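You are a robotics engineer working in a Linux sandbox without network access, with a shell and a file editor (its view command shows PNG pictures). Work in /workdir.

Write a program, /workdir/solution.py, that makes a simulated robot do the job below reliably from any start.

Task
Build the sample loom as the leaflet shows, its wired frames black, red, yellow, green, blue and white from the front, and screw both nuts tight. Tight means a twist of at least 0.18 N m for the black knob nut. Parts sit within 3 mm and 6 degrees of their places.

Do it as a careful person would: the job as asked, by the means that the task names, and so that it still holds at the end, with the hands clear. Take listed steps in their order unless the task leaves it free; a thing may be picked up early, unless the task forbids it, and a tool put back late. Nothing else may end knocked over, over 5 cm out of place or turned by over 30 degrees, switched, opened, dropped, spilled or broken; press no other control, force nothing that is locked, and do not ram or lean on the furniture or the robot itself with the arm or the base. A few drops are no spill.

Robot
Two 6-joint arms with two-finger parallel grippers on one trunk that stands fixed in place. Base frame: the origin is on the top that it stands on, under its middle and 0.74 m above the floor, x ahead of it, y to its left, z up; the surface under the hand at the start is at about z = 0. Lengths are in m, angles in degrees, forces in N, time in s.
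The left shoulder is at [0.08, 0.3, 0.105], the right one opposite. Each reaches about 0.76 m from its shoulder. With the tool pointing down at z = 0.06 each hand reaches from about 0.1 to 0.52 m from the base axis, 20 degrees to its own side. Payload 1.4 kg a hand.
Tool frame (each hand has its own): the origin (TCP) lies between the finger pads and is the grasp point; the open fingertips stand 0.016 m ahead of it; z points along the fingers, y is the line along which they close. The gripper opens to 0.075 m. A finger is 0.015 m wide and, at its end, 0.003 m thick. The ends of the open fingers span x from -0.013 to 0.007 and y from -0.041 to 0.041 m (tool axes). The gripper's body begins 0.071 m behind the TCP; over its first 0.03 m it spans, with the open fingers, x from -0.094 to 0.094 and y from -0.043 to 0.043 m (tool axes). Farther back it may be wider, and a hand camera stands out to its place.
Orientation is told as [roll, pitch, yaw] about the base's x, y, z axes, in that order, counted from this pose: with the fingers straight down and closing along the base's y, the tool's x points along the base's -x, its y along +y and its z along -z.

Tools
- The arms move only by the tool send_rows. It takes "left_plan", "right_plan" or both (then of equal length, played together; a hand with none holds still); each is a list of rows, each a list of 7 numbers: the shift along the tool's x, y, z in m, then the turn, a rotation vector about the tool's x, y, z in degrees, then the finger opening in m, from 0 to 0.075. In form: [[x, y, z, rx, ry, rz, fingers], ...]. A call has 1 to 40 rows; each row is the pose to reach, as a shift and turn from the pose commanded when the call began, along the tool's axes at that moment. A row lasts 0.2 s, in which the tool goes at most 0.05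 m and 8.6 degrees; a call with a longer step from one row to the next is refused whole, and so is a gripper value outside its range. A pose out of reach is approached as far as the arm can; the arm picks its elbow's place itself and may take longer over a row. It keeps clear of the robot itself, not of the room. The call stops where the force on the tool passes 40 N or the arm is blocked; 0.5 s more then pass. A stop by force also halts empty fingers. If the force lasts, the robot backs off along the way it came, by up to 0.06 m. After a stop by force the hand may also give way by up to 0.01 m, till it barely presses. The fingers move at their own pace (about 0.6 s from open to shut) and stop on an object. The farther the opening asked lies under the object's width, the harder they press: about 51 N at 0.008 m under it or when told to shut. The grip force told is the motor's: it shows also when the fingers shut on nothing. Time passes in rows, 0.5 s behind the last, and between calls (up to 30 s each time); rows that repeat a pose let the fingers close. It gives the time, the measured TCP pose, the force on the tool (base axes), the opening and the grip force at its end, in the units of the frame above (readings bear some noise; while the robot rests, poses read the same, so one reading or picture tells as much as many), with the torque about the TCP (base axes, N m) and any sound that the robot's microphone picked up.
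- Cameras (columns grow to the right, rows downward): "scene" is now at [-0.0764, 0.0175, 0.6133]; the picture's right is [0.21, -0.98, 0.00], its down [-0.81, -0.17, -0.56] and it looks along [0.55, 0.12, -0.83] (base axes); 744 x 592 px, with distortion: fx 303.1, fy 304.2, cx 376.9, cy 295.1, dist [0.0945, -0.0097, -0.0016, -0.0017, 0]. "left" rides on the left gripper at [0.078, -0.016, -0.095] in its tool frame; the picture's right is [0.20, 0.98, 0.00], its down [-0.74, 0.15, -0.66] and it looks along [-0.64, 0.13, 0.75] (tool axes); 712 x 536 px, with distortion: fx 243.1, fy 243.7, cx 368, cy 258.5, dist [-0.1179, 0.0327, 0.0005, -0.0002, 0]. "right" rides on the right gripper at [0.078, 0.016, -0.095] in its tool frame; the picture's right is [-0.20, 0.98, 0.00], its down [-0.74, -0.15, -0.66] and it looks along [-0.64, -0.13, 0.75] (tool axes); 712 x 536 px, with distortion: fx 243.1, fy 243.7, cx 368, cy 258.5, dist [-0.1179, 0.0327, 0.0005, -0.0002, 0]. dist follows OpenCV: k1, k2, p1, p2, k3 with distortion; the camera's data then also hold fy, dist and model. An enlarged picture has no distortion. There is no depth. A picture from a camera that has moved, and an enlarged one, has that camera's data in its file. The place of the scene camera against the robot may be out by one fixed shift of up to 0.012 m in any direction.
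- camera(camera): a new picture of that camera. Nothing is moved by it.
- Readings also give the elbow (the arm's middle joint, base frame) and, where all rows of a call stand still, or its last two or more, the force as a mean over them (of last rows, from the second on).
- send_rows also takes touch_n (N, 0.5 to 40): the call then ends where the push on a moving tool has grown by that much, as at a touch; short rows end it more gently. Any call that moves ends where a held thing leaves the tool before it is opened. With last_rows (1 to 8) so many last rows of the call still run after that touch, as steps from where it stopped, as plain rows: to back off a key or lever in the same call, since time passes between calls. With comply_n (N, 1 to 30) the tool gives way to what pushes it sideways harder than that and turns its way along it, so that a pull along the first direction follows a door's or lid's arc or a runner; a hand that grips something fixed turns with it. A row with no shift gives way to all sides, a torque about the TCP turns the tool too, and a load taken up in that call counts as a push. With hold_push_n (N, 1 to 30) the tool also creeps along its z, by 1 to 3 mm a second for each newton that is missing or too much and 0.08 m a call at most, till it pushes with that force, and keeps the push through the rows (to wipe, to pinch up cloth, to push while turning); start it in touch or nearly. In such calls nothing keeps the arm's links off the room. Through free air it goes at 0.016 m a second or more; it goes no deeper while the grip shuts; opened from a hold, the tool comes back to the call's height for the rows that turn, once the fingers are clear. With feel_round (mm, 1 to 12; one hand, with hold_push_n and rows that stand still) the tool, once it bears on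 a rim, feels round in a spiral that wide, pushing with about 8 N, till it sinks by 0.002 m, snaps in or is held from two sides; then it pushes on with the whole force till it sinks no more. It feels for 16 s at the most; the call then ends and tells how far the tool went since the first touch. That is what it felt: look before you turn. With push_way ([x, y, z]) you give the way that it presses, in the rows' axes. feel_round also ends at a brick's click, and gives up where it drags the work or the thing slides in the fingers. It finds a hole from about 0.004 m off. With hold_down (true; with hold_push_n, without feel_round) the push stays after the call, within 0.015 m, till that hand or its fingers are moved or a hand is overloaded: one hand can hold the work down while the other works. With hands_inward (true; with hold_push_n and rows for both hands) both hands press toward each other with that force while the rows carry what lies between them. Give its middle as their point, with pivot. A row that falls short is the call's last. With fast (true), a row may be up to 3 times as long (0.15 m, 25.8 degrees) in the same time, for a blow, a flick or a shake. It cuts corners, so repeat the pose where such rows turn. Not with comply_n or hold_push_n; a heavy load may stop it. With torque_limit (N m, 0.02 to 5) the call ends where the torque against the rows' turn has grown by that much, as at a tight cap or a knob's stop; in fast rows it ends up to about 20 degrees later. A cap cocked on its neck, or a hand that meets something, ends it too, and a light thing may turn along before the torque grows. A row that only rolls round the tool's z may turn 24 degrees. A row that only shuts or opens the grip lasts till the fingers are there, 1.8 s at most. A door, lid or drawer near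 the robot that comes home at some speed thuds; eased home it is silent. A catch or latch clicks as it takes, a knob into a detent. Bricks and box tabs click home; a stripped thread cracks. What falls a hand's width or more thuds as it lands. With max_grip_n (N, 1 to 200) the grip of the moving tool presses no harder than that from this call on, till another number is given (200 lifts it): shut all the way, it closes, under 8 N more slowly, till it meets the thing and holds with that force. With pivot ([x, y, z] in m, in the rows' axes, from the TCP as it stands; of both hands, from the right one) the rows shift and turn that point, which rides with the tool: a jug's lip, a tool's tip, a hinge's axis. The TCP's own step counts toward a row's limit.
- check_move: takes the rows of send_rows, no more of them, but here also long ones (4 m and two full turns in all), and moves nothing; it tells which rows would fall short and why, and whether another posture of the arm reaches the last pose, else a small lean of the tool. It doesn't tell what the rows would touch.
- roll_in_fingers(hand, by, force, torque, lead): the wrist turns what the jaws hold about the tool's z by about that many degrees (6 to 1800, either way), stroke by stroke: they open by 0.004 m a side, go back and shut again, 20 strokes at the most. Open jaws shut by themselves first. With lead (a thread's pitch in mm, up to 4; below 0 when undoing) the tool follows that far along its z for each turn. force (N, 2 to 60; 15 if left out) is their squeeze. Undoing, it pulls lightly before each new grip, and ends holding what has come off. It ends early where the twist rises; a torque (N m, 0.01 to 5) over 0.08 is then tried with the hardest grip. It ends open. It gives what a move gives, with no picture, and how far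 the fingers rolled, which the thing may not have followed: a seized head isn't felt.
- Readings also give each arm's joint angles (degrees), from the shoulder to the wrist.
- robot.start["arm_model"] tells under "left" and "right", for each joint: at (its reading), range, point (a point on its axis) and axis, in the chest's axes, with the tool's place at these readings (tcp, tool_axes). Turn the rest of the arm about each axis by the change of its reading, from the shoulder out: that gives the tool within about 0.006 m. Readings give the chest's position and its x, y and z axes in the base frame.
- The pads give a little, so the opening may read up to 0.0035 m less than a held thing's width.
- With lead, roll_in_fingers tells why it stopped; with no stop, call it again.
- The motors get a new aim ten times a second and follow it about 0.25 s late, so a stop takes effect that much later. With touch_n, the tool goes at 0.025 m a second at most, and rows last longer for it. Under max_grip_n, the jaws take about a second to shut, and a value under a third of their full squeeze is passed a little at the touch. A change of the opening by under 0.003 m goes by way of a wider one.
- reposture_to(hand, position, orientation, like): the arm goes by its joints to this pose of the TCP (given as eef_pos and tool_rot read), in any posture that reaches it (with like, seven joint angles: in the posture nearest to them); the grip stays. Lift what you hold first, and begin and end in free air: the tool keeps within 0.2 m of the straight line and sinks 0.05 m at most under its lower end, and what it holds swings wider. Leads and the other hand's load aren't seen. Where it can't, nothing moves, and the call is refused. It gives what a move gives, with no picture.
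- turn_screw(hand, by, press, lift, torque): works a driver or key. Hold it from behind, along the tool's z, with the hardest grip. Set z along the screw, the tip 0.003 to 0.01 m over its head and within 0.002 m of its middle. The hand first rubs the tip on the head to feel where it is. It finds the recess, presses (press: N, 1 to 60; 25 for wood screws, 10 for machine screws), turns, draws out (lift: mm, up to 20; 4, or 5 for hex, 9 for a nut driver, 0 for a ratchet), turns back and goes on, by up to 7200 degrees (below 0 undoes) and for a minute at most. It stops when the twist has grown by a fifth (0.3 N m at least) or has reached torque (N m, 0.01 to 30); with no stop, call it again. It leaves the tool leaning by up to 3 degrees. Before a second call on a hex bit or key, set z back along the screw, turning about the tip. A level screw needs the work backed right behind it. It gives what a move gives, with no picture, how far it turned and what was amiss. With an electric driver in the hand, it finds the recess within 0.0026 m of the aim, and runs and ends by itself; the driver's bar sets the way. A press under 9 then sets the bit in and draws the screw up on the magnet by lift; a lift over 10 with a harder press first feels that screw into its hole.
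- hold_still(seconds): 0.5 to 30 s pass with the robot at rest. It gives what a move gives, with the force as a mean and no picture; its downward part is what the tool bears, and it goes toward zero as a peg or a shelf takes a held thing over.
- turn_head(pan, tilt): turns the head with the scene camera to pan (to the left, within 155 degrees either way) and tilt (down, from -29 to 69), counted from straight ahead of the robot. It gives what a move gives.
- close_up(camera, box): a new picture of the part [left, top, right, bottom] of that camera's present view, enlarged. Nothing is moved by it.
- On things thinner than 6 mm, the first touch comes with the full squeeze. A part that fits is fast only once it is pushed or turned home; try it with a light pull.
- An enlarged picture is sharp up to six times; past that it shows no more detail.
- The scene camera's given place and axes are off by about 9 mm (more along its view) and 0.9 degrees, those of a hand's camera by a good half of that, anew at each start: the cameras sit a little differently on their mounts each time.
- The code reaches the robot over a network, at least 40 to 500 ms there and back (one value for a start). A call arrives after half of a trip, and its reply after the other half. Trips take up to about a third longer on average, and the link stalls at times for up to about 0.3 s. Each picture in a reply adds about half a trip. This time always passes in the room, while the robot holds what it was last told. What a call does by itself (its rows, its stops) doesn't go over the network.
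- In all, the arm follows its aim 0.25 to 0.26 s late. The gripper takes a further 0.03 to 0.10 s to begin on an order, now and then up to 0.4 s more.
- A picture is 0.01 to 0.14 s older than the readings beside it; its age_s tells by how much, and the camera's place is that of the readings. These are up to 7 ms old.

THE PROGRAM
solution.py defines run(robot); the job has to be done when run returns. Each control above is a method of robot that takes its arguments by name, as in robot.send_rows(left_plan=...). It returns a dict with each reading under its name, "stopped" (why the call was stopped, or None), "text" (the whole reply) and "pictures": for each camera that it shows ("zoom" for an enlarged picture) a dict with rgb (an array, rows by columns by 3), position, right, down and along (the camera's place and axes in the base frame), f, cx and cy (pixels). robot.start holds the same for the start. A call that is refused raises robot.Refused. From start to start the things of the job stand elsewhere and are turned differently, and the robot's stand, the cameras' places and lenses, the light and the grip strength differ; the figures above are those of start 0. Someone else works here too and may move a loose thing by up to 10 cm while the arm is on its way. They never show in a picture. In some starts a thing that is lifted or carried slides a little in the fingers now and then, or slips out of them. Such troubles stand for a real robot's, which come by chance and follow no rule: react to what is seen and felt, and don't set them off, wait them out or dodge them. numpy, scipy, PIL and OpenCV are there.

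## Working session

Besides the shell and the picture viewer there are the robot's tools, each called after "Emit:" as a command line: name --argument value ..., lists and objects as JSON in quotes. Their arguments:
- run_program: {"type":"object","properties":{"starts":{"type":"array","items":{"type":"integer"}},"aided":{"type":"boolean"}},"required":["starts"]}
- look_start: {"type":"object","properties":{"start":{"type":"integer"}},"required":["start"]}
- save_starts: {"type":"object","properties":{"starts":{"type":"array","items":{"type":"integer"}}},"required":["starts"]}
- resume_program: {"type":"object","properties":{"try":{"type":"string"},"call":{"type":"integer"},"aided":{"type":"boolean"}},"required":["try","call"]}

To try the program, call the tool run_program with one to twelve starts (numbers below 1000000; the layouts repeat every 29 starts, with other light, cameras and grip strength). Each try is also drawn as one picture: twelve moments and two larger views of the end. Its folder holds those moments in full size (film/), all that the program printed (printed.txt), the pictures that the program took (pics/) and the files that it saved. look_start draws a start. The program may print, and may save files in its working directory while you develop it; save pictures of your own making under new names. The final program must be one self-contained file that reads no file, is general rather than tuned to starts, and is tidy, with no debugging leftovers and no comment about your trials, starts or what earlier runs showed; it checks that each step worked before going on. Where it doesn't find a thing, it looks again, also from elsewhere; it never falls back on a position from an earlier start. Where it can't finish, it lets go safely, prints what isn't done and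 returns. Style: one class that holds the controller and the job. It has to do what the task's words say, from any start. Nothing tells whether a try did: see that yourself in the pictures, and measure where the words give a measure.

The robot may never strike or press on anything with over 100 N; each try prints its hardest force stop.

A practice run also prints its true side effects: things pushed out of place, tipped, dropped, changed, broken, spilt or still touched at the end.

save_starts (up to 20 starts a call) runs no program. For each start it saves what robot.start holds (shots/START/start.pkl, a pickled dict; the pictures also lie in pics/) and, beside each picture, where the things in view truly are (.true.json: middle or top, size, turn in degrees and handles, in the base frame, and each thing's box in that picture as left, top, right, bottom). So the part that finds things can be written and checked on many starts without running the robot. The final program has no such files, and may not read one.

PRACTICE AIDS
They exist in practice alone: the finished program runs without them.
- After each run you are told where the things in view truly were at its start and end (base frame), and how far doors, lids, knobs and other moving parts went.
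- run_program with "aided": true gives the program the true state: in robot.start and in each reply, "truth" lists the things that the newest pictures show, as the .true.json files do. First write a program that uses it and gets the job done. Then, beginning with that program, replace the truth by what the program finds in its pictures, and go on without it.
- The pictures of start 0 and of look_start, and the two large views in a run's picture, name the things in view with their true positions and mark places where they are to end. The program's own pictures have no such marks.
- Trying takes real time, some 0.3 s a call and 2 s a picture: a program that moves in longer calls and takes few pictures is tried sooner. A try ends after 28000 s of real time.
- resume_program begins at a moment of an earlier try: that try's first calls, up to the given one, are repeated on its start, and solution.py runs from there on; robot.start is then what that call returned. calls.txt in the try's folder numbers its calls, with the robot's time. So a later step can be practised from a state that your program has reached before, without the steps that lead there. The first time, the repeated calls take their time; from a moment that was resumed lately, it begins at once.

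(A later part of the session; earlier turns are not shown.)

```bash
cd /workdir; cat src/j_job.py
```

```text
    # ------------------------------------------------------------ taking and giving

    def lose(self, part):
        part.T, part.parent = place_of(part), None
        self.things = [body for body in self.things if body is not part]
        self.lost.append(part)

    def pick(self, job):
        arm, part = job.arm, job.part
        self.take_up(arm)
        tool = place_of(part) @ job.grip
        rise = height_to_clear(tool, part.shape, place_of(part))
        arm.opening = self.widest(job, withdrawn(np.array([tool] * 2), [0, 0.012]), 0.024)
        self.travel(arm, self.postures(arm, withdrawn(tool, rise)))
        self.loosen(part, spread([1.5, 1.5, 0.2], [0.2, 0.2, 1.5]))
        if not self.inspect(arm, part):
            self.lose(part)
            raise Setback('it is not where it was')
        focus = inverse(job.grip)
        self.settle(arm, withdrawn(place_of(part) @ job.grip, rise) @ focus, focus, sizes(2, 1.5))
        self.glide(arm, [withdrawn(place_of(part) @ job.grip, 0.003)], 8)
        if not self.inspect(arm, part):
            self.glide(arm, [withdrawn(arm.tool.T, rise)], 10)
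            self.lose(part)
            raise Setback('it is not between the fingers')
        self.settle(arm, place_of(part), focus, sizes(1, 0.8))
        before = inverse(arm.tool.T) @ place_of(part)
        self.set_fingers(arm, 0)
        if not -0.005 < arm.width - job.width < 0.003:
            self.set_fingers(arm, job.width + 0.012)
            self.glide(arm, [withdrawn(arm.tool.T, rise)], 10)
            raise Setback('the fingers did not close on it')
        slip = gap(pose(), before @ job.grip) * SLIDES
        self.put(part, arm.tool.T @ nudge(slip) @ focus, spread([1.5, 0.3, 1.5], [0.5, 2, 0.5]), arm.tool)
        self.job, arm.load, part.lever = job, part, adjoint(job.grip)
        self.glide(arm, [raised(arm.tool.T, 0.03)], 6)
        self.check_load(job)

    def check_load(self, job):
        """Makes sure that the part is still in the hand, and finds how it sits there."""
        arm, part = job.arm, job.part
        if arm.width < job.width - 0.006:
            raise Setback('it slipped out of the fingers')
        shot = self.photograph(arm.camera, self.in_view(arm.camera, carry(place_of(part), part.shape.balls[:, :3])), 25)
        for doubt in (0.5, 2.5, 6):
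            self.expect_slip(job, doubt)
            if self.see(shot, [part], 0.35):
                return

    def seat_of(self, job):
        """Where the part belongs; what lies across the side frames goes by where these really stand."""
        if job.part.name in ('side', 'rail', 'nut'):
            return self.base.T @ job.seat
        x, _, z = job.seat[:3, 3]
        right, left = sorted((carry(side.T, np.array([(x, 0, z - 0.016)]))[0] for side in self.marks[1:3]), key=lambda p: p[1])
        middle = np.r_[(left + right)[:2] / 2, z]
        return self.base.T @ pose(middle, rot('z', np.arctan2(right[0] - left[0], left[1] - right[1]) / DEG))

    def error(self, job, station):
        """The step from where the held part is to a station."""
        return gap(place_of(job.part) @ job.turn, self.seat_of(job) @ station)

    def tool_at(self, job, station):
        return self.seat_of(job) @ station @ inverse(job.part.T @ job.turn)

    def line_up(self, job, station, tolerance, focus=pose()):
        """Looks and corrects until the held part is at a station, judged at a point of the part."""
        for _ in range(4):
            if not self.watch(job):
                raise Setback('the part does not show against the loom')
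            before, goal = job.arm.read, self.seat_of(job) @ station @ focus
            if (np.abs(gap(place_of(job.part) @ job.turn @ focus, goal)) > tolerance).any():
                self.settle(job.arm, goal, job.part.T @ job.turn @ focus, 0.85 * tolerance)
            if joint_distance(job.arm.read, before) < 0.003:
                return

    def slide(self, job, stations, pace=3.0):
        """Leads the held part through stations where it may touch the loom."""
        self.glide(job.arm, [self.tool_at(job, station) for station in stations], pace, False)
        self.measure(job)

    def measure(self, job):
        self.expect_shifts(job)
        if not self.watch(job):
            self.expect_shifts(job, 3)
            self.watch(job)

    def expect_slip(self, job, slip):
        """A held part can slide and turn between the pads; every other way they bring it back to the middle."""
        kept = 0.6 + 0.4 * SLIDES
        job.part.T = nudge(gap(pose(), job.part.T @ job.grip) * kept) @ inverse(job.grip)
        self.fade(job.part, kept, spread([slip, 0.25, slip], [0.4, 1.6 * slip, 0.4]))

    def expect_shifts(self, job, scale=1):
        """Touching may have shifted the base, the side frames in their grooves and the part in the fingers."""
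        self.loosen(self.base, spread([scale, scale, 0], [0, 0, 0.3 * scale]))
        self.loosen(job.arm.tool, spread(0.5, 0.1))
        self.expect_slip(job, 0.8 * scale)
        for side in self.marks[1:3]:
            self.put(side, self.base.T @ offset(y=np.sign(side.T[1, 3]) * GROOVE, z=16), SIDE_PLAY, self.base)

    def stations(self, name, seat):
        """The poses, told from its seat, that a part's way has to allow for."""
        if name == 'side':
            lean = 7 * np.sign(seat[1, 3])
            return [offset(z=32, roll=lean), offset(z=15, roll=lean), offset()]
        if name == 'nut':
            return [offset(z=28, yaw=STROKE / 2), offset(z=12, yaw=STROKE / 2), offset(z=6), offset(yaw=-STROKE / 2)]
        return [offset(z=ENTRY[name] + 14), offset(z=ENTRY[name] / 2), offset()]

    def lower_side(self, job):
        """One corner goes into the groove first and is slid against its walls; the rest follows it down."""
        out, end = np.sign(job.seat[1, 3]), self.far_end(job, 0)
        corner = offset(x=124 * end, y=-6 * out)

        def station(back, aside, z, roll, pitch):
            return corner @ offset(-back * end, aside * out, z, roll * out, pitch * end) @ inverse(corner)

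        self.line_up(job, station(3, 3, 14, 7, 4), sizes([1, 0.7, 1.5], [1.2, 0.7, 0.3]))
        self.slide(job, [station(3, 3, 6, 7, 4), station(3, -2, 5, 7, 4), station(3, -1, -1, 3, 4),
                         station(-2.5, -0.5, -1, 2, 4)], 2)
        self.slide(job, [station(-1.5, 0, -1, 1, 2), station(-0.5, 0, -2, 0, 0)])

    def descend(self, job, stations):
        """Goes down through stations in short moves, and gives up as soon as the readings show the part held up."""
        for station in stations:
            self.glide(job.arm, [self.tool_at(job, station)], 4, False)
            if self.error(job, station)[2] < -0.0055:
                break
        self.measure(job)

    def lower_beam(self, job):
        self.line_up(job, offset(z=ENTRY[job.part.name] + 3), sizes([0.7, 1, 1.5], [1, 6, 0.4]))
        self.descend(job, [offset(z=z) for z in (37, 27, 18, 10, -1.5)])

    def lower_across(self, job):
        """One end goes into its notch first and is moved up to its side frame, which leaves room for the other."""
        entry, end = ENTRY[job.part.name], self.far_end(job, 1)
        self.line_up(job, offset(y=-3 * end, z=entry + 8, roll=-3 * end), sizes([0.7, 1.2, 1.5], [0.8, 1.2, 0.4]))
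        inward = -0.8 * np.sign(job.seat[0, 3]) * (job.part.name in ('black', 'white'))
        inside = offset(inward / 2, 0.7 * end, entry - 12)
        self.slide(job, [offset(y=-3 * end, z=entry - 0.5, roll=-3 * end), offset(y=1.3 * end, z=entry - 1, roll=-3 * end), inside], 2)
        if self.shortfall(job) > inside[2, 3] + 0.006:
            raise Setback('it did not enter the notches')
        self.descend(job, [offset(inward * (z > 40), z=z) for z in (57, 45, 30, 14, -1.5) if z < entry - 18])

    def lower_rail(self, job):
        """One hole goes over its stud first; the other follows as the rail is brought level."""
        end = self.far_end(job, 1)
        hole = offset(y=STUD * end)

        def station(z, roll):
            return hole @ offset(z=z, roll=-roll * end) @ inverse(hole)

        self.line_up(job, station(26.5, 2.5), sizes([0.45, 0.45, 1], [0.6, 1.5, 0.25]), hole)
        self.slide(job, [station(18.5, 2.5)], 2)
        if (inverse(self.seat_of(job)) @ place_of(job.part) @ job.turn @ hole)[2, 3] > 0.0225:
            raise Setback('the first hole missed its stud')
        self.line_up(job, station(18, 2.5), sizes([0.45, 1.5, 1.2], [0.8, 1.5, 0.4]), inverse(hole))
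        self.descend(job, [station(15, 0.3), station(7, 0), offset(z=-1.5)])

    def far_end(self, job, axis):
        """The end of the part, along an axis of the base, that the hand's camera looks toward."""
        return 1 if place_of(job.arm.camera)[:3, 2] @ self.base.T[:3, axis] > 0 else -1

    def shortfall(self, job):
        """How far the higher end of the part is above its seat."""
        T = inverse(self.seat_of(job)) @ place_of(job.part) @ job.turn
        return T[2, 3] + (abs(T[2, 0]) * 0.124 if job.part.name == 'side' else abs(T[2, 1]) * min(0.071, job.part.shape.high[1]))

    def lower_nut(self, job):
        """The nut is set on the stud and turned under a light push, which lets it find the thread."""
        self.line_up(job, offset(z=16, yaw=STROKE / 2), sizes([0.5, 0.5, 1], [1, 1, 5]))
        self.glide(job.arm, [self.tool_at(job, offset(z=z, yaw=STROKE / 2)) for z in (11, 6)], 2, False)
        self.slide(job, [offset(z=5.5, yaw=yaw) for yaw in np.linspace(STROKE / 2, -STROKE / 2, 11)], 9)

    def release(self, job):
        arm, part = job.arm, job.part
        rise = height_to_clear(arm.tool.T, part.shape, place_of(part)) - 0.008
        self.set_fingers(arm, self.widest(job, withdrawn(np.array([arm.tool.T] * 2), [0, 0.012]), 0.016))
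        arm.load = self.job = None
        self.put(part, place_of(part), spread(1.5, 1.2), self.base)
        if part.name != 'nut':
            self.glide(arm, [withdrawn(arm.tool.T, rise)], 6, False)

    def confirm(self, job):
        """Looks at a part that was let go, and takes it as fitted if it lies in its seat."""
        part = job.part
        self.loosen(self.base, spread([1, 1, 0], [0, 0, 0.3]))
        self.look_at(job.arm, part)
        error = self.error(job, pose()) * [1, 1, 1, 1, part.name not in ('warp', 'cloth'), 1]
        if (np.abs(error) > sizes([2.5, 4, 2.5], 4)).any():
            raise Setback('it does not lie in its seat')
        part.seated = True
        self.put(part, self.seat_of(job), SIDE_PLAY, self.base)
        if part.name in ('side', 'rail'):
            self.marks.append(part)

    # ------------------------------------------------------------ screwing

    def turn_to(self, job, start, end, push=0.0, free=False):
        """Swings the tool round a nut that is on its stud."""
        axis = place_of(job.part)[:3, 3]
        yaws = np.linspace(start, end, int(abs(end - start) / 7.4) + 2)[1:]
        tools = [pose(axis, self.base.T[:3, :3]) @ offset(z=-push, yaw=yaw) @ job.hold for yaw in yaws]
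        if not self.glide(job.arm, tools, 22, free):
            raise Setback('the hand was stopped at the nut')

    def twist(self, job):
        """The torque with which the nut holds against the hand, as the motors feel it."""
        hand = job.arm.hand
        lever = job.arm.tool.T[:3, 3] - place_of(job.part)[:3, 3]
        return (self.reply[hand + '_ft_torque'] + np.cross(lever, self.reply[hand + '_wrist_force']))[2]

    def nut_height(self, job):
        return job.part.T[2, 3] - job.seat[2, 3]

    def tighten(self, job):
        """Turns the nut in small steps with the full grip. Returns the yaw reached and whether it is tight."""
        self.set_fingers(job.arm, 0, max_grip_n=200)
        yaw, firm = STROKE / 2, 0
        while firm < 2 and yaw > 0:
            self.turn_to(job, yaw, yaw - 2.5, 1.5)
            yaw -= 2.5
            twist = self.twist(job)
            firm += twist > TIGHT
            if twist < TIGHT / 2 and yaw <= STROKE / 2 - 5 and not firm:
                break
        return yaw, firm >= 2

    def screw_down(self, job):
        """Runs the nut down in strokes, with a grip so light that it slips when the nut meets the rail."""
        arm, nut, heights = job.arm, job.part, []
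        self.put(nut, self.base.T @ raised(job.seat, self.nut_height(job)), spread([0.15, 0.15, 1], 0.3), self.base)
        for stroke in range(60):
            self.turn_to(job, -STROKE / 2, STROKE / 2, free=True)
            if stroke % 2 == 0:
                self.loosen(self.base, spread([0.5, 0.5, 0], [0, 0, 0.3]))
                self.look_at(arm, nut)
                heights.append(self.nut_height(job))
            yaw, tight = self.tighten(job) if self.nut_height(job) < 0.0018 else (STROKE / 2, False)
            if not tight:
                self.set_fingers(arm, 0, max_grip_n=LIGHT_GRIP)
                self.turn_to(job, yaw, -STROKE / 2, 0.5 if stroke > 2 else 2)
            self.set_fingers(arm, job.width + 0.014, max_grip_n=200)
            if tight:
                nut.seated = True
                self.glide(arm, [withdrawn(arm.tool.T, 0.035)], 6, False)
                return
            if len(heights) > 4 and heights[-5] - heights[-1] < 0.0008:
                break
            nut.T = raised(nut.T, -min(PITCH * STROKE / 360, max(0, self.nut_height(job))))
            self.loosen(nut, spread([0, 0, 0.3], 0))
        raise Setback('the nut does not run down')

    # ------------------------------------------------------------ the job

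    def fetch(self, name, seat):
        self.hunt((name,))
        jobs = [self.plan(part, place_of(part), self.base.T @ seat, self.stations(name, seat))
                for part in self.things if part.name == name and not part.seated]
        if not any(jobs):
            raise Setback('no grip reaches both the part and its place')
        job = min(filter(None, jobs), key=lambda job: job.cost)
        job.seat, job.tries = seat, 0
        self.pick(job)

    def fit_part(self, name, seat):
        if self.job is None:
            self.fetch(name, seat)
        job = self.job
        self.hunt(('base',))
        self.travel(job.arm, self.postures(job.arm, self.tool_at(job, self.stations(name, seat)[0])))
        self.check_load(job)
        self.expect_shifts(job)
        job.tries += 1
        {'side': self.lower_side, 'warp': self.lower_beam, 'cloth': self.lower_beam, 'rail': self.lower_rail,
         'nut': self.lower_nut}.get(name, self.lower_across)(job)
        if self.shortfall(job) > (0.0105 if name == 'nut' else 0.003):
            raise Setback('it does not go down')
        self.release(job)
        (self.screw_down if name == 'nut' else self.confirm)(job)

    def recover(self):
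        """After a setback, takes a held part up out of the loom, or an empty hand away from what it was at."""
        job = self.job
        if job is None:
            return
        if job.arm.width < job.width - 0.006:
            job.arm.load = self.job = None
            self.lose(job.part)
            return
        top = self.stations(job.part.name, job.seat)[0]
        error = self.error(job, top)
        if np.linalg.norm(error[:2]) < 0.03 and error[2] > 0:
            self.glide(job.arm, [raised(job.arm.tool.T, error[2])], 5, False)

    def build(self, steps):
        for name, seat in steps:
            for attempt in range(8):
                try:
                    self.fit_part(name, seat)
                    break
                except Setback as trouble:
                    print(f'{name}: {trouble}')
                    self.recover()
            else:
                raise Setback(f'{name} is not fitted')
```

```bash
cd /workdir; cat dev/dw.py dev/go.py dev/build.py dev/lg.sh dev/sb.sh dev/sc.py dev/r1.py dev/dv.py; ls runs | tail -30; df -h /workdir | tail -1
```

```text
"""development wrapper: logs, overlays, state"""
import sys; sys.path.insert(0,'/workdir/dev')
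from dv import *
import io, traceback, glob
DUMP=True
class Counted:
    def __init__(s,robot,n=0): s.r,s.n,s.start,s.Refused,s.truth=robot,n,robot.start,robot.Refused,None
    def __getattr__(s,name):
        f=getattr(s.r,name)
        def g(**k):
            s.n+=1
            r=f(**k)
            if r.get('truth'): s.truth=r['truth']
            return r
        return g
class P(pickle.Pickler):
    def __init__(s,f,b): super().__init__(f); s.keys={id(v):k for k,v in b.kit.items()}; s.b=b; s.l={id(v.image) for v in b.lenses.values()}|{id(v.blurred) for v in b.lenses.values()}
    def persistent_id(s,o):
        if id(o) in s.keys: return ('kit',s.keys[id(o)])
        if o is s.b.kit: return ('allkit',0)
        if o is s.b.robot: return ('none',0)
        if id(o) in s.l: return ('none',0)
_KIT=None
class UP(pickle.Unpickler):
    def persistent_load(s,p):
        global _KIT
        if _KIT is None: _KIT=make_kit()
        return _KIT[p[1]] if p[0]=='kit' else _KIT if p[0]=='allkit' else None
def dump(b,extra,path):
    with open(path,'wb') as f: P(f,b).dump((b,extra))
def load(path):
    with open(path,'rb') as f: b,e=UP(f).load()
    if isinstance(e,dict) and 'shot' in e: e['shot'].image=e['shot'].image.astype('f4')
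    return b,e
def f6(v): return '['+' '.join('%.1f'%x for x in v[:3]*1000)+' | '+' '.join('%.2f'%x for x in v[3:]/DEG)+']'
class Dev(LoomBuilder):
    def log(s,*a): print('%4d %6.1f'%(s.robot.n,s.reply.get('t',0)),*a,flush=True)
    def call(s,control,**k):
        r=super().call(control,**k)
        s.reply=r={a:v for a,v in r.items() if a not in('pictures','truth')}
        h=k.get('hand') or ('left' if 'left_plan' in k else 'right')
        arm=s.arms[h=='right']
        rows=k.get(h+'_plan')
        s.log('   .',control,h,len(rows) if rows else '', {a:v for a,v in k.items() if a not in('left_plan','right_plan','hand','position','orientation')} or '','F',r[h+'_wrist_force'],'M',r[h+'_ft_torque'],'w',r[h+'_grip_width'],r[h+'_gripper_force'],'STOP '+str(r['stopped']) if r['stopped'] else '',*[(a,v) for a,v in r.items() if a not in s.usual and 'mean' not in a and 'allow' not in a and a not in('text','stopped')])
        return r
    def send(s,arm,poses,**k):
        ok=super().send(arm,poses,**k)
        s.log('      behind',joint_angles(arm.hand,arm.aim)-arm.read)
        return ok
    def see(s,shot,targets,enough=0.3,**k):
        names='+'.join(t.name for t in targets); s.seen=getattr(s,'seen',0)+1
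        tag='%04d_%d_%s_%s'%(s.robot.n,s.seen%10,shot.camera.name,names)
        if DUMP and isinstance(s.robot,Counted):
            os.makedirs('dbg',exist_ok=True)
            sh=SimpleNamespace(**vars(shot)); sh.image=shot.image.astype('u1'); sh.blurred={}
            dump(s,dict(shot=sh,targets=targets,enough=enough),'dbg/'+tag+'.pkl')
        before=[inverse(place_of(shot.camera))@place_of(t) for t in targets]; res={}
        real=lib.fit
        def spy(*a,**k): res['r']=real(*a,**k); return res['r']
        lib.fit=spy; t0=time.process_time()
        try: ok=super().see(shot,targets,enough,**k)
        finally: lib.fit=real
        r=res.get('r')
        s.log('  see',shot.camera.name,names,'OK' if ok else 'FAIL',None if r is None else 'score %.2f sup %.2f n %d'%(r.score,r.support,r.count),f6(gap(before[0],inverse(place_of(shot.camera))@place_of(targets[0]))),'cpu %.1f'%(time.process_time()-t0))
        if DUMP and isinstance(s.robot,Counted):
            try: Image.fromarray(draw(shot,targets,s.scenery())).save('dbg/'+tag+'.jpg',quality=90)
            except Exception as e: print('draw',e)
        return ok
    def find(s,body,views,any_turn=False):
        ok=super().find(body,views,any_turn)
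        s.log('  find',body.name,ok,body.T[:3,3]*1000 if ok else '', '%.1f'%heading(body.T) if ok else '')
        return ok
    def pick(s,job):
        s.log('PICK',job.part.name,job.arm.hand,'cost %.1f'%job.cost,'grip',job.hold[:3,3]*1000,job.hold[:3,2],job.hold[:3,1])
        return super().pick(job)
    def watch(s,job):
        r=super().watch(job)
        T=place_of(job.part)@job.turn
        s.log(' at',f6(gap(s.seat_of(job),T)),'+-',f6(s.doubt(job.part,s.base,T)),'in hand',f6(gap(job.grip,inverse(job.part.T))))
        return r
    def settle(s,arm,goal,focus,tolerance):
        super().settle(arm,goal,focus,tolerance)
        s.log('  settled',f6(gap(goal,arm.tool.T@focus)))
    def fit_part(s,name,seat):
        i=[k for k,(n,T) in enumerate(STEPS) if n==name and np.allclose(T,seat)][0]; s.count=getattr(s,'count',0)+1
        s.mark('s%d_%d'%(i,s.count),i)
        try: return super().fit_part(name,seat)
        except Setback as e: s.log('SETBACK',name,e); raise
    def twist(s,job):
        r=super().twist(job); s.log('  twist %.2f'%r); return r
    def look_at(s,arm,part):
        r=super().look_at(arm,part)
        if part.parent is s.base: s.log(' lies',part.name,f6(gap(pose(),part.T)))
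        return r
    def mark(s,label,extra=None):
        s.log('MARK',label)
        if isinstance(s.robot,Counted): dump(s,dict(n=s.robot.n,extra=extra),'state_%s.pkl'%label)
def begin(robot,resume=None):
    if resume:
        b,e=load(resume); b.robot=Counted(robot,e['n']); b.sense({a:v for a,v in robot.start.items() if a not in('pictures','truth')})
        return b,e['extra']
    c=Counted(robot); b=Dev(c); b.usual=set(robot.start); b.reply={a:v for a,v in b.reply.items() if a not in('pictures','truth')}
    return b,None
import sys
res=sys.argv[1] if len(sys.argv)>1 and sys.argv[1]!='-' else None
until=int(sys.argv[2]) if len(sys.argv)>2 else 15
open('/workdir/solution.py','w').write(f'''import sys; sys.path.insert(0,'/workdir/dev')
from dw import *
def run(robot):
    b,k=begin(robot,{('/workdir/runs/'+res) if res else None!r})
    try:
        if k is None: b.survey(); k=0
        b.build(STEPS[k:{until}])
        b.mark('end',{until})
        if {until}==15:
            for a in b.arms: b.park(a)
    except Exception as e:
        b.mark('fail',k); print(traceback.format_exc()[-700:])
    print('\\n'*40+' '*3000)
''')
if res:
    sys.path.insert(0,'/workdir/dev'); from dw import *
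    print('call',load('/workdir/runs/'+res)[1]['n'])
import glob,sys
src=''.join(open(f).read() for f in sorted(glob.glob('/workdir/src/*.py')))
open('/workdir/dev/lib.py','w').write(src)
#!/bin/bash
# log between two calls: RUN FROM TO [pattern to drop]
sed 's/  ("[a-z]* joints allow.*//' /workdir/runs/$1/printed.txt | grep -v '^\s*$' | awk -v a=${2:-0} -v b=${3:-99999} '$1+0>=a && $1+0<=b' | grep -v -E "${4:-behind|send_rows [a-z]* 1  F}" | cut -c1-${5:-160}
#!/bin/bash
for d in /workdir/runs/$1_start${2:-*}; do echo "== $(basename $d)"; grep -E 'SETBACK|STOP|Error|Setback:|reach|sound|heard' $d/printed.txt | grep -v '^[a-z]*: ' | sed 's/F \[.*\] w/w/' | cut -c1-${3:-170} | head -${4:-12}; done
import sys,glob,re,numpy as np
from collections import defaultdict
D=defaultdict(list)
for f in glob.glob(f'/workdir/runs/{sys.argv[1]}_start*/printed.txt'):
    ph='survey';k=0
    for l in open(f):
        if 'PICK' in l: ph='insp1'
        elif re.search(r'send_rows.* w [\d.]+ [2-9]\d\.\d',l): ph='held'
        elif re.search(r'send_rows.* w [\d.]+ 0\.\d',l) and ph=='held': ph='after'
        m=re.search(r'see (\w+) (\S+) (OK|FAIL) (None|score ([-\d.]+))',l)
        if m:
            n=m.group(2); n='frame' if n in('white','blue','green','yellow','red') else 'marks' if 'base' in n else n
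            D[n,'scene' if m.group(1)=='scene' else 'hand',ph].append(float(m.group(5)) if m.group(5) else np.nan)
            if ph=='insp1': ph='insp2'
for k in sorted(D):
    v=np.array(D[k]); g=v[~np.isnan(v)]
    print('%-7s %-6s %-6s n %3d none %2d'%(*k,len(v),len(v)-len(g)),np.sort(g)[:5].round(2),np.percentile(g,[25,50,90]).round(2) if len(g) else '')
import sys; sys.path.insert(0,'/workdir/dev')
from dw import *
def refit(f,**k):
    b,e=load(f); t=e['targets'][0]; cam=e['shot'].camera
    before=inverse(place_of(cam))@place_of(t); T0=place_of(t)
    r=fit(e['shot'],e['targets'],b.scenery(),b.cov,np.random.default_rng(0),**k)
    if r is None: return b,e,None,None
    b.accept(r); return b,e,r,gap(before,inverse(place_of(cam))@place_of(t))
if __name__=='__main__':
    ims=[]
    for f in ['3/dbg/0019_5','5/dbg/001[89]_*','5/dbg/0021_6','5/dbg/0056_1','5/dbg/0062_2','14/dbg/0072_7']:
        f=glob.glob('/workdir/runs/019_start'+f+'*left_side.pkl')[0]
        for th in (0,4,7):
            lib.THIN=th; b,e,r,g=refit(f); print(f[-30:],th,'%.2f %.2f'%(r.score,r.support),f6(g),f6(gap(pose(),place_of(e['targets'][0]))))
        ims.append(draw(e['shot'],e['targets'],b.scenery()))
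    mont(ims,3,f=0.75)
    for s in (3,5,14): print([T[:3,3] for k,T in truth(s) if k=='side'])
"""development wrapper"""
import sys; sys.path.insert(0,'/workdir/dev')
import pickle, time, os, json
from lib import *
import lib
from PIL import Image
np.set_printoptions(precision=2,suppress=True,linewidth=170)
U=np.r_[[1000]*3,[1/DEG]*3]
def draw(shot,targets,scenery,up=1,bright=1.):
    m=visible_edges(shot,targets,scenery,1,most=3000)
    im=cv2.resize(np.clip(shot.image*bright,0,255).astype('u1'),None,fx=up,fy=up,interpolation=cv2.INTER_CUBIC)
    for i,b in enumerate(targets):
        if not (m.owner==i).any(): continue
        for u in pixels(shot,carry(place_of(b),m.local[m.owner==i])):
            x,y=np.round((u+.5)*up-.5).astype(int); im[y:y+1+(up>1),x:x+1+(up>1)]=[(0,255,255),(255,0,255),(0,255,0),(255,255,0)][i%4]
    return im
def mont(ims,cols,out='/workdir/dev/a.png',f=1):
    w=max(i.shape[1] for i in ims);h=max(i.shape[0] for i in ims)
    W=np.zeros((h*((len(ims)+cols-1)//cols),w*cols,3),'u1')
    for k,i in enumerate(ims): W[(k//cols)*h:(k//cols)*h+i.shape[0],(k%cols)*w:(k%cols)*w+i.shape[1]]=i
    if f!=1: W=cv2.resize(W,None,fx=f,fy=f,interpolation=cv2.INTER_AREA)
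    Image.fromarray(W).save(out)
def truth(s):
    th={}
    for c in ['scene','left','right']:
        for t in json.load(open(f'/workdir/shots/{s%29}/pics/000_{c}.true.json'))['things']: th[(t['name'],tuple(t['centre']))]=t
    out=[]
    for t in th.values():
        n=t['name'];c=np.array(t['centre']);y=t['yaw']
        k={'loom base':'base','loom side frame':'side','cross bar':'bar','top rail':'rail','black knob nut':'nut','purple warp beam':'warp','bare cloth beam':'cloth'}.get(n,n.split()[0])
        if k in('base','side') or 'heddle' in n or 'reed' in n or 'raddle' in n: c[2]=t['foot_top_z'][0]
        T=pose(c,rot('z',y+90))
        if k=='base' and T[0,0]<0: T=T@pose(R=rot('z',180))
        out.append((k,T))
    y=[T for k,T in out if k=='yellow'][0]
    out+=[('rack',pose((y[0,3]+.0875,y[1,3],0))),('stand',pose((.355,y[1,3]+.59,0))),('leaflet',pose((y[0,3]+.0875+.103,y[1,3]+.353,0)))]
    return out
def start_number(): return int(os.getcwd().split('start')[-1].split('_')[0])
011_start30
011_start32
011_start35
011_start37
011_start41
011_start42
011_start45
011_start47
011_start51
011_start53
012_start0
013_start0
014_start0
015_start0
016_start0
017_start0
018_start0
019_start1
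019_start13
019_start14
019_start2
019_start24
019_start3
019_start5
019_start7
020_start2
020_start7
021_start13
021_start2
021_start7
/dev/vda        252G  7.9G   74G  10% /
```

```bash
cd /workdir; dev/sb.sh 019 '*' 150 14; ls runs/019_start14; tail -c 1500 runs/019_start14/calls.txt
```

```text
== 019_start1
  92  181.0 SETBACK side it does not go down
 231  392.8 SETBACK bar no free way for the arm
 511  883.5 SETBACK rail not found: rail
 540  944.8 SETBACK rail the fingers did not close on it
 554  962.2 SETBACK rail the fingers did not close on it
 571  983.1 SETBACK rail the fingers did not close on it
 586 1000.8 SETBACK rail the fingers did not close on it
 599 1015.5    . send_rows left 1  w 0.0 0.1 STOP stopped in row 1 (left hand): the force on the tool passed its limit at 40 N (the readings are from 
 601 1018.4 SETBACK rail the fingers did not close on it
 620 1049.8 SETBACK rail the fingers did not close on it
 634 1065.5    . send_rows left 1  w 0.0 0.0 STOP stopped in row 1 (left hand): the force on the tool passed its limit at 40 N (the readings are from 
 636 1068.6 SETBACK rail the fingers did not close on it
lib.Setback: rail is not fitted
== 019_start13
 164  255.5 SETBACK cloth it does not go down
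 191  302.6    . send_rows left 5  w 0.0396 0.1  ('left hand out of reach, approached as far as the arm can', "row 4 (row 4: the arm would meet the ro
 193  303.8    . send_rows left 3  w 0.0396 0.0  ('left hand out of reach, approached as far as the arm can', "row 2 (row 2: the arm would meet the ro
 194  305.0    . send_rows left 3  w 0.0396 0.0  ('left hand out of reach, approached as far as the arm can', "row 2 (row 2: the arm would meet the ro
 195  306.0    . send_rows left 3  w 0.0396 0.1  ('left hand out of reach, approached as far as the arm can', "row 2 (row 2: the arm would meet the ro
 196  307.0    . send_rows left 3  w 0.0396 0.0  ('left hand out of reach, approached as far as the arm can', "row 2 (row 2: the arm would meet the ro
 197  308.0    . send_rows left 3  w 0.0396 0.0  ('left hand out of reach, approached as far as the arm can', "row 2 (row 2: the arm would meet the ro
 198  309.0    . send_rows left 3  w 0.0396 0.0  ('left hand out of reach, approached as far as the arm can', "row 2 (row 2: the arm would meet the ro
 199  310.0    . send_rows left 3  w 0.0396 0.1  ('left hand out of reach, approached as far as the arm can', "row 2 (row 2: the arm would meet the ro
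 202  313.7 SETBACK bar the fingers did not close on it
 208  332.6    . send_rows left 5  w 0.0401 0.1  ('left hand out of reach, approached as far as the arm can', "row 4 (row 4: the arm would meet the ro
 210  333.8    . send_rows left 3  w 0.0401 0.1  ('left hand out of reach, approached as far as the arm can', "row 2 (row 2: the arm would meet the ro
 211  334.8    . send_rows left 3  w 0.0401 0.1  ('left hand out of reach, approached as far as the arm can', "row 2 (row 2: the arm would meet the ro
 212  335.8    . send_rows left 3  w 0.0401 0.2  ('left hand out of reach, approached as far as the arm can', "row 2 (row 2: the arm would meet the ro
== 019_start14
  72  128.7 SETBACK side it is not where it was
  92  159.1    . send_rows left 36  w 0.0 40.6 STOP stopped in row 13 (left hand): the held thing left the tool; the commanded pose is now the measure
  92  159.1 SETBACK side the arm was stopped on its way
 108  181.6 SETBACK side no free way for the arm
== 019_start2
  29   93.7 SETBACK side no free way for the arm
 358  640.4 SETBACK green it does not lie in its seat
 373  676.8 SETBACK green no free way for the arm
 523  925.7 SETBACK black it does not go down
 549  961.0 SETBACK black it does not go down
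 570  990.3 SETBACK black it does not go down
 708 1205.7 SETBACK nut the way is out of reach
 766 1289.5 SETBACK nut the way is out of reach
 785 1316.6 SETBACK nut the part does not show against the loom
 829 1379.1 SETBACK nut the way is out of reach
 893 1466.5 SETBACK nut the way is out of reach
 951 1547.9 SETBACK nut the way is out of reach
 953 1553.2 SETBACK nut it is not where it was
 992 1692.4 SETBACK nut not found: nut
== 019_start24
   1    2.8    . send_rows left 8  w 0.075 0.0  ('left hand out of reach, approached as far as the arm can', 'row 7 (row 7: joint 4 at its end (1 is a
lib.Setback: the arm cannot rise
== 019_start3
  19   77.4 SETBACK side it is not where it was
 142  264.9    . send_rows right 7  w 0.0364 0.0  ('right hand out of reach, approached as far as the arm can', "row 6 (row 6: the arm would meet the 
 144  266.2    . send_rows right 3  w 0.0364 0.0  ('right hand out of reach, approached as far as the arm can', "row 2 (row 2: the arm would meet the 
 145  267.3    . send_rows right 3  w 0.0364 0.0  ('right hand out of reach, approached as far as the arm can', "row 2 (row 2: the arm would meet the 
 146  268.3    . send_rows right 3  w 0.0364 0.0  ('right hand out of reach, approached as far as the arm can', "row 2 (row 2: the arm would meet the 
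 147  269.4    . send_rows right 3  w 0.0364 0.1  ('right hand out of reach, approached as far as the arm can', "row 2 (row 2: the arm would meet the 
 148  270.4    . send_rows right 3  w 0.0364 0.1  ('right hand out of reach, approached as far as the arm can', "row 2 (row 2: the arm would meet the 
 149  271.5    . send_rows right 3  w 0.0364 0.0  ('right hand out of reach, approached as far as the arm can', "row 2 (row 2: the arm would meet the 
 150  272.6    . send_rows right 3  w 0.0364 0.0  ('right hand out of reach, approached as far as the arm can', "row 2 (row 2: the arm would meet the 
 745 1151.5 SETBACK nut the way is out of reach
 759 1167.9 SETBACK nut the part does not show against the loom
 763 1172.1 SETBACK nut the part does not show against the loom
 767 1176.0 SETBACK nut the part does not show against the loom
 771 1179.0 SETBACK nut the part does not show against the loom
== 019_start5
  22   82.5 SETBACK side it is not between the fingers
  56  143.9 SETBACK side it is not where it was
  62  157.2 SETBACK side it is not where it was
  68  170.5 SETBACK side it is not where it was
 185  365.3 SETBACK bar it did not enter the notches
 204  388.7 SETBACK bar it does not lie in its seat
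 241  439.4 SETBACK bar it does not lie in its seat
 274  485.9 SETBACK bar it does not lie in its seat
 297  526.5 SETBACK bar it did not enter the notches
 311  543.5 SETBACK bar it did not enter the notches
 327  563.3 SETBACK bar it did not enter the notches
 344  583.1 SETBACK bar it did not enter the notches
lib.Setback: bar is not fitted
== 019_start7
  25   84.0 SETBACK side it slipped out of the fingers
  26   85.1    . send_rows left 34  w 0.0 42.2 STOP stopped in row 2 (left hand): the held thing left the tool; the commanded pose is now the measured
  26   85.1 SETBACK side the arm was stopped on its way
  81  166.2 SETBACK side no free way for the arm
 227  388.0 SETBACK bar it did not enter the notches
 329  527.7 SETBACK white it does not go down
 375  577.8 SETBACK white it does not go down
 421  626.3 SETBACK white it does not go down
 470  682.2 SETBACK white it does not go down
 543  777.9 SETBACK blue it did not enter the notches
 580  814.8 SETBACK blue it did not enter the notches
 609  844.9 SETBACK blue it did not enter the notches
 646  886.4 SETBACK blue it does not go down
 666  911.6 SETBACK blue it did not enter the notches
calls.txt
dbg
film
film.png
pics
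printed.txt
solution.py
state_end.pkl
state_s0_1.pkl
state_s10_14.pkl
state_s11_15.pkl
state_s12_16.pkl
state_s13_17.pkl
state_s14_18.pkl
state_s1_2.pkl
state_s1_3.pkl
state_s1_4.pkl
state_s1_5.pkl
state_s2_6.pkl
state_s3_7.pkl
state_s4_8.pkl
state_s5_9.pkl
state_s6_10.pkl
state_s7_11.pkl
state_s8_12.pkl
state_s9_13.pkl
.5 s send_rows
779 1208.1 s send_rows
780 1208.2 s close_up
781 1209.0 s close_up
782 1211.0 s send_rows
783 1214.6 s send_rows
784 1215.6 s send_rows
785 1219.2 s send_rows
786 1221.0 s send_rows
787 1224.6 s send_rows
788 1225.6 s send_rows
789 1229.2 s send_rows
790 1229.3 s close_up
791 1229.9 s close_up
792 1232.0 s send_rows
793 1235.6 s send_rows
794 1236.6 s send_rows
795 1240.2 s send_rows
796 1242.0 s send_rows
797 1245.6 s send_rows
798 1246.6 s send_rows
799 1250.3 s send_rows
800 1250.4 s close_up
801 1251.0 s close_up
802 1253.0 s send_rows
803 1256.6 s send_rows
804 1257.6 s send_rows
805 1261.2 s send_rows
806 1263.0 s send_rows
807 1266.6 s send_rows
808 1267.6 s send_rows
809 1271.2 s send_rows
810 1271.3 s close_up
811 1272.0 s close_up
812 1273.2 s send_rows
813 1274.2 s send_rows
814 1274.9 s send_rows
815 1276.2 s send_rows
816 1279.7 s send_rows
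817 1280.6 s send_rows
818 1284.2 s send_rows
819 1285.2 s send_rows
820 1286.0 s send_rows
821 1286.8 s send_rows
822 1288.1 s send_rows
823 1291.6 s send_rows
824 1292.6 s send_rows
825 1296.3 s send_rows
826 1296.4 s close_up
827 1297.0 s close_up
828 1298.2 s send_rows
829 1299.0 s send_rows
830 1299.8 s send_rows
831 1301.1 s send_rows
832 1305.0 s send_rows
833 1306.0 s send_rows
834 1309.6 s send_rows
835 1310.6 s send_rows
836 1311.4 s send_rows
837 1312.2 s send_rows
838 1313.0 s send_rows
839 1313.8 s send_rows
840 1314.7 s send_rows
841 1315.7 s send_rows
842 1317.7 s send_rows
843 1325.7 s send_rows
```

View /workdir/start0/pics/000_scene.png

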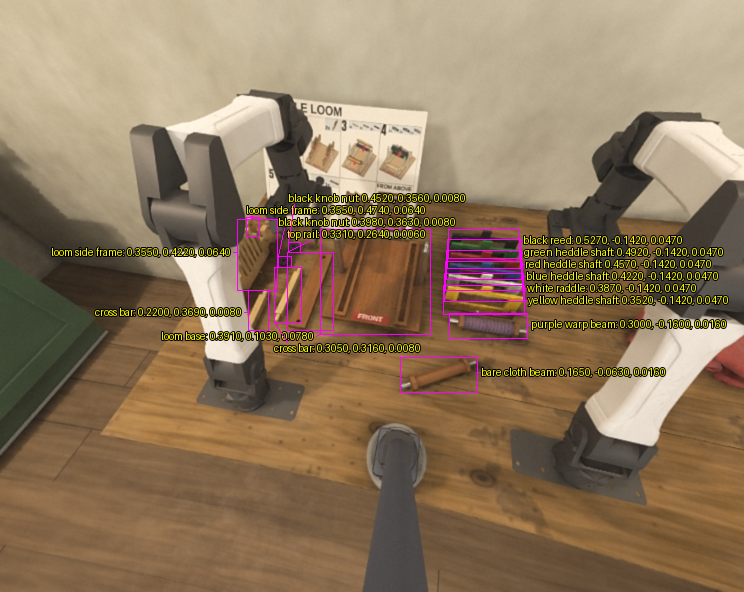

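```bash
cd /workdir; dev/lg.sh 019_start14 72 125 'behind|xxx' 230; echo; dev/lg.sh 019_start7 17 45 'behind|xxx' 230
```

```text
  72  128.7   see left side FAIL score 0.27 sup 0.28 n 275 [0.0 0.0 0.0 | 0.00 0.00 0.00] cpu 0.3
  72  128.7 SETBACK side it is not where it was
  72  128.7 MARK s1_3
  73  133.4    . send_rows left 18  F [-0.5, 0.7, 0.3] M [-0.01, 0.0, -0.04] w 0.0365 0.1
  76  133.4   find bar False  
  76  133.4   find stand True [353.92 596.23  -0.1 ] -0.0
  76  133.4   find side True [328.22 650.29   0.3 ] -2.3
  76  133.4 PICK side left cost 1.3 grip [ -5.16   0.   107.61] [ 0.57  0.   -0.82] [0. 1. 0.]
  77  141.3    . send_rows left 20  F [-0.5, 0.7, 0.3] M [-0.01, 0.02, -0.01] w 0.0365 0.2
  78  141.3   see left side OK score 0.33 sup 0.35 n 769 [-4.4 0.8 0.3 | -0.57 1.22 -0.08] cpu 0.3
  79  142.6    . send_rows left 1  F [0.9, 0.3, 0.4] M [-0.03, -0.04, -0.07] w 0.0365 0.0
  79  142.6   settled [1.9 0.2 -0.5 | 0.93 -0.76 -0.06]
  80  144.4    . send_rows left 6  F [0.2, 0.2, 0.7] M [-0.06, -0.03, 0.03] w 0.0365 0.1
  81  144.4   see left side OK score 0.35 sup 0.36 n 706 [-1.5 0.2 0.1 | 0.00 0.26 -0.14] cpu 0.1
  82  145.5    . send_rows left 1  F [0.2, 0.1, 0.9] M [-0.07, 0.03, 0.02] w 0.0365 0.1
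  83  146.3    . send_rows left 1  F [0.7, 0.5, -0.5] M [0.03, -0.03, 0.03] w 0.0365 0.1
  84  147.1    . send_rows left 1  F [-1.1, -0.2, 0.0] M [0.04, -0.01, -0.01] w 0.0365 0.1
  85  147.9    . send_rows left 1  F [-1.5, -0.8, -1.6] M [-0.03, -0.06, -0.03] w 0.0365 0.0
  86  148.7    . send_rows left 1  F [-0.7, 0.0, 0.6] M [0.03, 0.01, 0.04] w 0.0365 0.0
  87  149.5    . send_rows left 1  F [-0.6, -1.9, -0.9] M [0.0, 0.0, 0.0] w 0.0365 0.1
  88  150.2    . send_rows left 1  F [0.1, -0.7, -0.6] M [0.03, -0.01, 0.01] w 0.0365 0.0
  88  150.2   settled [-0.4 1.5 0.8 | 0.04 0.33 -0.17]
  89  151.2    . send_rows left 1  F [-0.1, -0.7, 0.1] M [0.02, 0.01, -0.05] w 0.0114 58.8
  90  153.2    . send_rows left 7  F [-1.1, -2.2, -3.2] M [-0.02, -0.05, -0.03] w 0.0114 58.9
  91  153.2   see left side OK score 0.44 sup 0.44 n 615 [-0.7 0.6 0.5 | 0.35 0.29 -0.26] cpu 0.1
  92  159.1    . send_rows left 36  F [-0.6, -0.6, -1.2] M [0.04, -0.02, 0.03] w 0.0 40.6 STOP stopped in row 13 (left hand): the held thing left the tool; the commanded pose is now the measured one ("left joints allow a turn abou
  92  159.1 SETBACK side the arm was stopped on its way
  92  159.1 MARK s1_4
  93  164.1    . send_rows left 22  F [1.0, -2.4, -1.7] M [0.01, 0.0, -0.01] w 0.0 39.8
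  94  164.9    . reposture_to left   F [-0.7, 1.1, 1.7] M [-0.01, -0.01, -0.01] w 0.0 39.9 
  97  164.9   find bar False  
  97  164.9   find side True [352.23 606.77  20.92] 8.1
  97  164.9 PICK side left cost 1.2 grip [ -4.5    0.   107.91] [ 0.5   0.   -0.87] [0. 1. 0.]
  98  172.6    . send_rows left 21  F [0.1, 0.6, 1.0] M [0.01, 0.05, 0.0] w 0.0361 0.0
  99  172.6   see left side OK score 0.41 sup 0.44 n 699 [-5.2 -1.0 5.3 | 0.77 0.70 -0.05] cpu 0.4
 100  173.9    . send_rows left 1  F [-0.1, -0.6, -1.2] M [-0.04, -0.02, 0.02] w 0.0361 0.0
 101  174.7    . send_rows left 1  F [0.2, 2.0, -0.3] M [0.01, 0.02, 0.01] w 0.0361 0.0
 101  174.7   settled [-0.8 -0.8 0.9 | -0.16 -0.10 0.17]
 102  176.7    . send_rows left 7  F [0.5, 1.8, 0.9] M [-0.05, -0.03, 0.0] w 0.0361 0.0
 103  176.7   see left side OK score 0.44 sup 0.45 n 750 [-1.3 0.5 1.9 | 0.28 0.28 0.01] cpu 0.1
 104  177.8    . send_rows left 1  F [0.4, -0.5, 0.6] M [-0.03, 0.01, 0.0] w 0.0361 0.1
 105  178.6    . send_rows left 1  F [-0.5, -1.3, -0.1] M [0.03, -0.03, -0.03] w 0.0361 0.1
 105  178.6   settled [-0.8 0.8 -0.6 | -0.15 0.21 0.07]
 106  179.6    . send_rows left 1  F [-0.3, -0.1, 0.4] M [0.01, 0.05, 0.0] w 0.0114 59.1
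 107  181.6    . send_rows left 7  F [-1.0, -2.1, -2.3] M [0.03, -0.03, -0.03] w 0.0114 58.9
 108  181.6   see left side OK score 0.46 sup 0.46 n 609 [-0.2 -0.6 0.7 | -0.39 0.01 -0.10] cpu 0.1
 108  181.6 SETBACK side no free way for the arm
 108  181.6 MARK s1_5
 109  192.3    . send_rows left 32  F [0.7, 0.4, 0.2] M [-0.03, 0.03, -0.01] w 0.0114 59.3
 110  192.3   see left side OK score 0.50 sup 0.50 n 610 [0.0 -0.3 0.1 | -0.13 -0.06 -0.18] cpu 0.1
 111  192.3   see left base+side OK score 0.61 sup 0.62 n 888 [1.6 0.7 -0.7 | -0.06 -0.05 -0.20] cpu 0.2
 111  192.3   see left side OK score 0.51 sup 0.51 n 616 [-0.1 -0.3 -0.0 | -0.21 0.04 -0.09] cpu 0.1
 112  192.3   see scene base+side OK score 0.55 sup 0.56 n 1590 [-0.7 -0.1 -0.0 | 0.00 0.01 0.17] cpu 0.3
 112  192.3   see scene side OK score 0.66 sup 0.67 n 628 [0.3 0.1 -0.0 | 0.10 -0.02 0.04] cpu 0.1
 112  192.3  at [-6.4 -2.0 34.4 | 6.83 0.75 -0.04] +- [0.2 0.1 0.1 | 0.04 0.07 0.04] in hand [0.8 -0.0 1.0 | -0.32 0.26 0.01]
 113  195.0    . send_rows left 3  F [-0.6, -0.4, -1.2] M [-0.05, 0.0, 0.04] w 0.0114 59.3
 114  195.8    . send_rows left 1  F [0.4, -1.4, -2.1] M [-0.03, 0.01, 0.04] w 0.0114 59.0
 115  196.6    . send_rows left 1  F [-2.1, -0.7, -1.7] M [0.0, -0.02, 0.04] w 0.0114 59.2
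 116  197.4    . send_rows left 1  F [-0.4, -0.5, -1.2] M [-0.01, 0.02, 0.0] w 0.0114 58.8
 117  198.2    . send_rows left 1  F [0.8, -0.3, -2.4] M [-0.04, -0.01, 0.01] w 0.0114 59.1
 117  198.2   settled [0.6 0.6 -0.1 | -0.11 0.00 0.06]
 118  198.2   see left base+side OK score 0.57 sup 0.57 n 835 [-0.2 0.1 -0.7 | 0.02 0.15 0.02] cpu 0.2
 118  198.2   see left side OK score 0.52 sup 0.52 n 618 [-0.1 -0.2 -0.0 | -0.15 0.03 -0.09] cpu 0.1
 119  198.2   see scene base+side OK score 0.54 sup 0.54 n 1600 [0.0 -0.0 0.0 | -0.00 -0.01 -0.01] cpu 0.2
 119  198.2   see scene side OK score 0.63 sup 0.65 n 675 [0.1 0.1 0.1 | 0.07 0.02 0.09] cpu 0.1
 119  198.2  at [-1.9 3.5 24.0 | 6.89 3.89 -0.13] +- [0.2 0.1 0.1 | 0.04 0.07 0.03] in hand [0.8 -0.1 1.0 | -0.31 0.26 0.04]
 120  203.4    . send_rows left 18  F [-4.4, -0.3, -0.3] M [-0.04, -0.07, 0.03] w 0.0114 59.0
 121  203.4   see left base+side OK score 0.60 sup 0.61 n 865 [1.1 0.4 -0.4 | -0.18 -0.01 -0.16] cpu 0.2
 121  203.4   see left side OK score 0.48 sup 0.49 n 598 [0.1 -0.6 -0.0 | -0.22 -0.10 -0.36] cpu 0.1
 122  203.4   see scene base+side OK score 0.53 sup 0.55 n 1536 [-0.5 -0.4 -0.0 | -0.01 -0.00 0.11] cpu 0.1
 122  203.4   see scene side OK score 0.59 sup 0.64 n 705 [-0.0 0.3 0.2 | 0.05 0.12 0.13] cpu 0.1
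 122  203.4  at [-0.0 -0.3 9.5 | 2.12 4.22 0.02] +- [0.1 0.1 0.1 | 0.04 0.05 0.04] in hand [0.8 0.0 1.1 | -0.37 0.32 -0.10]
 123  206.6    . send_rows left 7  F [1.1, -0.6, 2.7] M [-0.03, 0.37, 0.03] w 0.0114 58.7
 124  206.6   see left base+side OK score 0.63 sup 0.64 n 876 [-0.0 0.3 -0.2 | 0.04 0.07 0.00] cpu 0.2
 124  206.6   see left side OK score 0.47 sup 0.47 n 574 [-0.8 -0.9 -0.0 | -0.40 0.45 -0.50] cpu 0.1
 125  206.6   see scene base+side OK score 0.55 sup 0.56 n 1519 [-0.1 -0.2 -0.0 | -0.01 -0.00 -0.02] cpu 0.2
 125  206.6   see scene side OK score 0.48 sup 0.59 n 649 [-0.1 0.4 0.3 | 0.26 -0.00 0.38] cpu 0.1
 125  206.6  at [0.3 -0.4 0.4 | 0.09 0.02 -0.14] +- [0.1 0.1 0.1 | 0.06 0.05 0.04] in hand [0.8 0.1 1.1 | -0.47 -0.09 -0.15]

  17   69.0   see left base OK score 0.71 sup 0.72 n 1101 [-1.9 0.7 -0.7 | -1.80 2.11 1.40] cpu 0.7
  17   69.0 MARK s0_1
  17   69.0 PICK side left cost 1.1 grip [ -5.16   0.   107.61] [ 0.57  0.   -0.82] [0. 1. 0.]
  18   76.0    . send_rows left 25  F [1.2, -0.5, 0.0] M [0.01, 0.0, 0.04] w 0.036 0.0
  19   76.0   see left side OK score 0.37 sup 0.37 n 727 [4.9 -2.6 -1.1 | 0.19 0.71 -0.21] cpu 0.3
  20   77.7    . send_rows left 1  F [-0.5, 0.3, 1.2] M [-0.01, 0.04, 0.0] w 0.036 0.1
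  21   78.6    . send_rows left 1  F [-1.8, -0.2, -1.2] M [0.0, 0.02, 0.0] w 0.036 0.0
  21   78.6   settled [0.2 0.0 -1.5 | -0.62 -0.54 -0.35]
  22   80.5    . send_rows left 6  F [-0.8, -0.6, 0.8] M [0.01, 0.02, -0.04] w 0.036 0.0
  23   80.5   see left side OK score 0.49 sup 0.49 n 760 [-1.0 0.2 0.2 | 0.17 0.24 0.09] cpu 0.1
  23   80.5   settled [-0.3 -0.7 0.5 | -0.20 0.08 -0.05]
  24   82.1    . send_rows left 1  F [-0.9, 0.7, 0.8] M [-0.02, 0.04, 0.03] w 0.0115 54.3
  25   84.0    . send_rows left 6  F [0.9, -0.9, -0.1] M [0.0, -0.02, 0.02] w 0.0 41.6
  25   84.0 SETBACK side it slipped out of the fingers
  25   84.0 MARK s0_2
  26   85.1    . send_rows left 34  F [-0.6, 0.0, 0.8] M [0.0, 0.03, 0.01] w 0.0 42.2 STOP stopped in row 2 (left hand): the held thing left the tool; the commanded pose is now the measured one ("left joints allow a turn about the
  26   85.1 SETBACK side the arm was stopped on its way
  26   85.1 MARK s0_3
  27   92.9    . send_rows left 35  F [0.3, 0.0, -0.5] M [0.02, 0.01, 0.01] w 0.0 41.9
  28   93.8    . reposture_to left   F [2.0, -2.5, -1.7] M [0.04, 0.0, -0.01] w 0.0 41.9 
  31   93.8   find stand False  
  31   93.8   find side True [355.35 371.32   3.75] -0.1
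  31   93.8 PICK side left cost 1.3 grip [ -5.16   0.   107.61] [ 0.57  0.   -0.82] [0. 1. 0.]
  32  103.2    . send_rows left 30  F [0.9, 0.3, 1.3] M [-0.01, -0.02, -0.03] w 0.036 0.1
  33  103.2   see left side OK score 0.47 sup 0.48 n 746 [1.0 0.1 0.1 | 0.59 0.62 0.01] cpu 0.4
  33  103.2   settled [-0.3 -1.8 -0.6 | -0.94 -0.85 -0.30]
  34  105.9    . send_rows left 6  F [0.1, 0.1, 1.5] M [-0.03, 0.05, -0.04] w 0.036 0.1
  35  105.9   see left side OK score 0.51 sup 0.51 n 758 [-1.0 0.2 0.0 | 0.10 0.25 -0.06] cpu 0.1
  36  107.3    . send_rows left 1  F [-0.6, -0.2, 0.0] M [-0.05, 0.0, -0.03] w 0.036 0.1
  36  107.3   settled [0.1 -0.5 0.4 | 0.04 0.13 0.11]
  37  108.4    . send_rows left 1  F [-0.5, 0.0, -0.2] M [0.0, -0.1, -0.02] w 0.0115 54.3
  38  110.6    . send_rows left 7  F [0.7, 0.9, -1.6] M [-0.02, 0.01, 0.04] w 0.0115 53.9
  39  110.6   see left side OK score 0.44 sup 0.45 n 611 [0.4 0.7 2.2 | 0.35 -0.33 0.00] cpu 0.1
  40  119.0    . send_rows left 35  F [0.8, 0.4, 0.7] M [0.03, 0.0, 0.0] w 0.0115 53.9
  41  119.0   see left side OK score 0.46 sup 0.46 n 605 [-0.1 0.0 0.0 | -0.03 0.00 -0.01] cpu 0.1
  42  119.0   see left base OK score 0.65 sup 0.67 n 833 [-0.8 -3.9 -0.3 | -1.33 0.13 0.09] cpu 0.4
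  42  119.0   see left side OK score 0.46 sup 0.46 n 604 [-0.0 0.3 -0.0 | 0.11 0.04 0.04] cpu 0.1
  43  119.0   see scene base OK score 0.62 sup 0.62 n 1001 [-0.1 -0.2 -0.3 | -0.07 0.05 -0.02] cpu 0.1
  43  119.0   see scene side OK score 0.51 sup 0.52 n 325 [0.2 0.0 0.1 | -0.02 0.05 -0.01] cpu 0.1
  43  119.0  at [-2.7 2.7 26.7 | -5.26 0.61 -0.27] +- [0.2 0.1 0.1 | 0.05 0.10 0.04] in hand [0.7 -0.1 1.8 | 0.15 0.56 -0.08]
  44  122.0    . send_rows left 1  F [-0.6, 1.3, -1.9] M [0.05, -0.05, -0.02] w 0.0115 54.4
  45  122.9    . send_rows left 1  F [-1.6, 2.0, -2.1] M [0.01, 0.01, -0.01] w 0.0115 53.9
```

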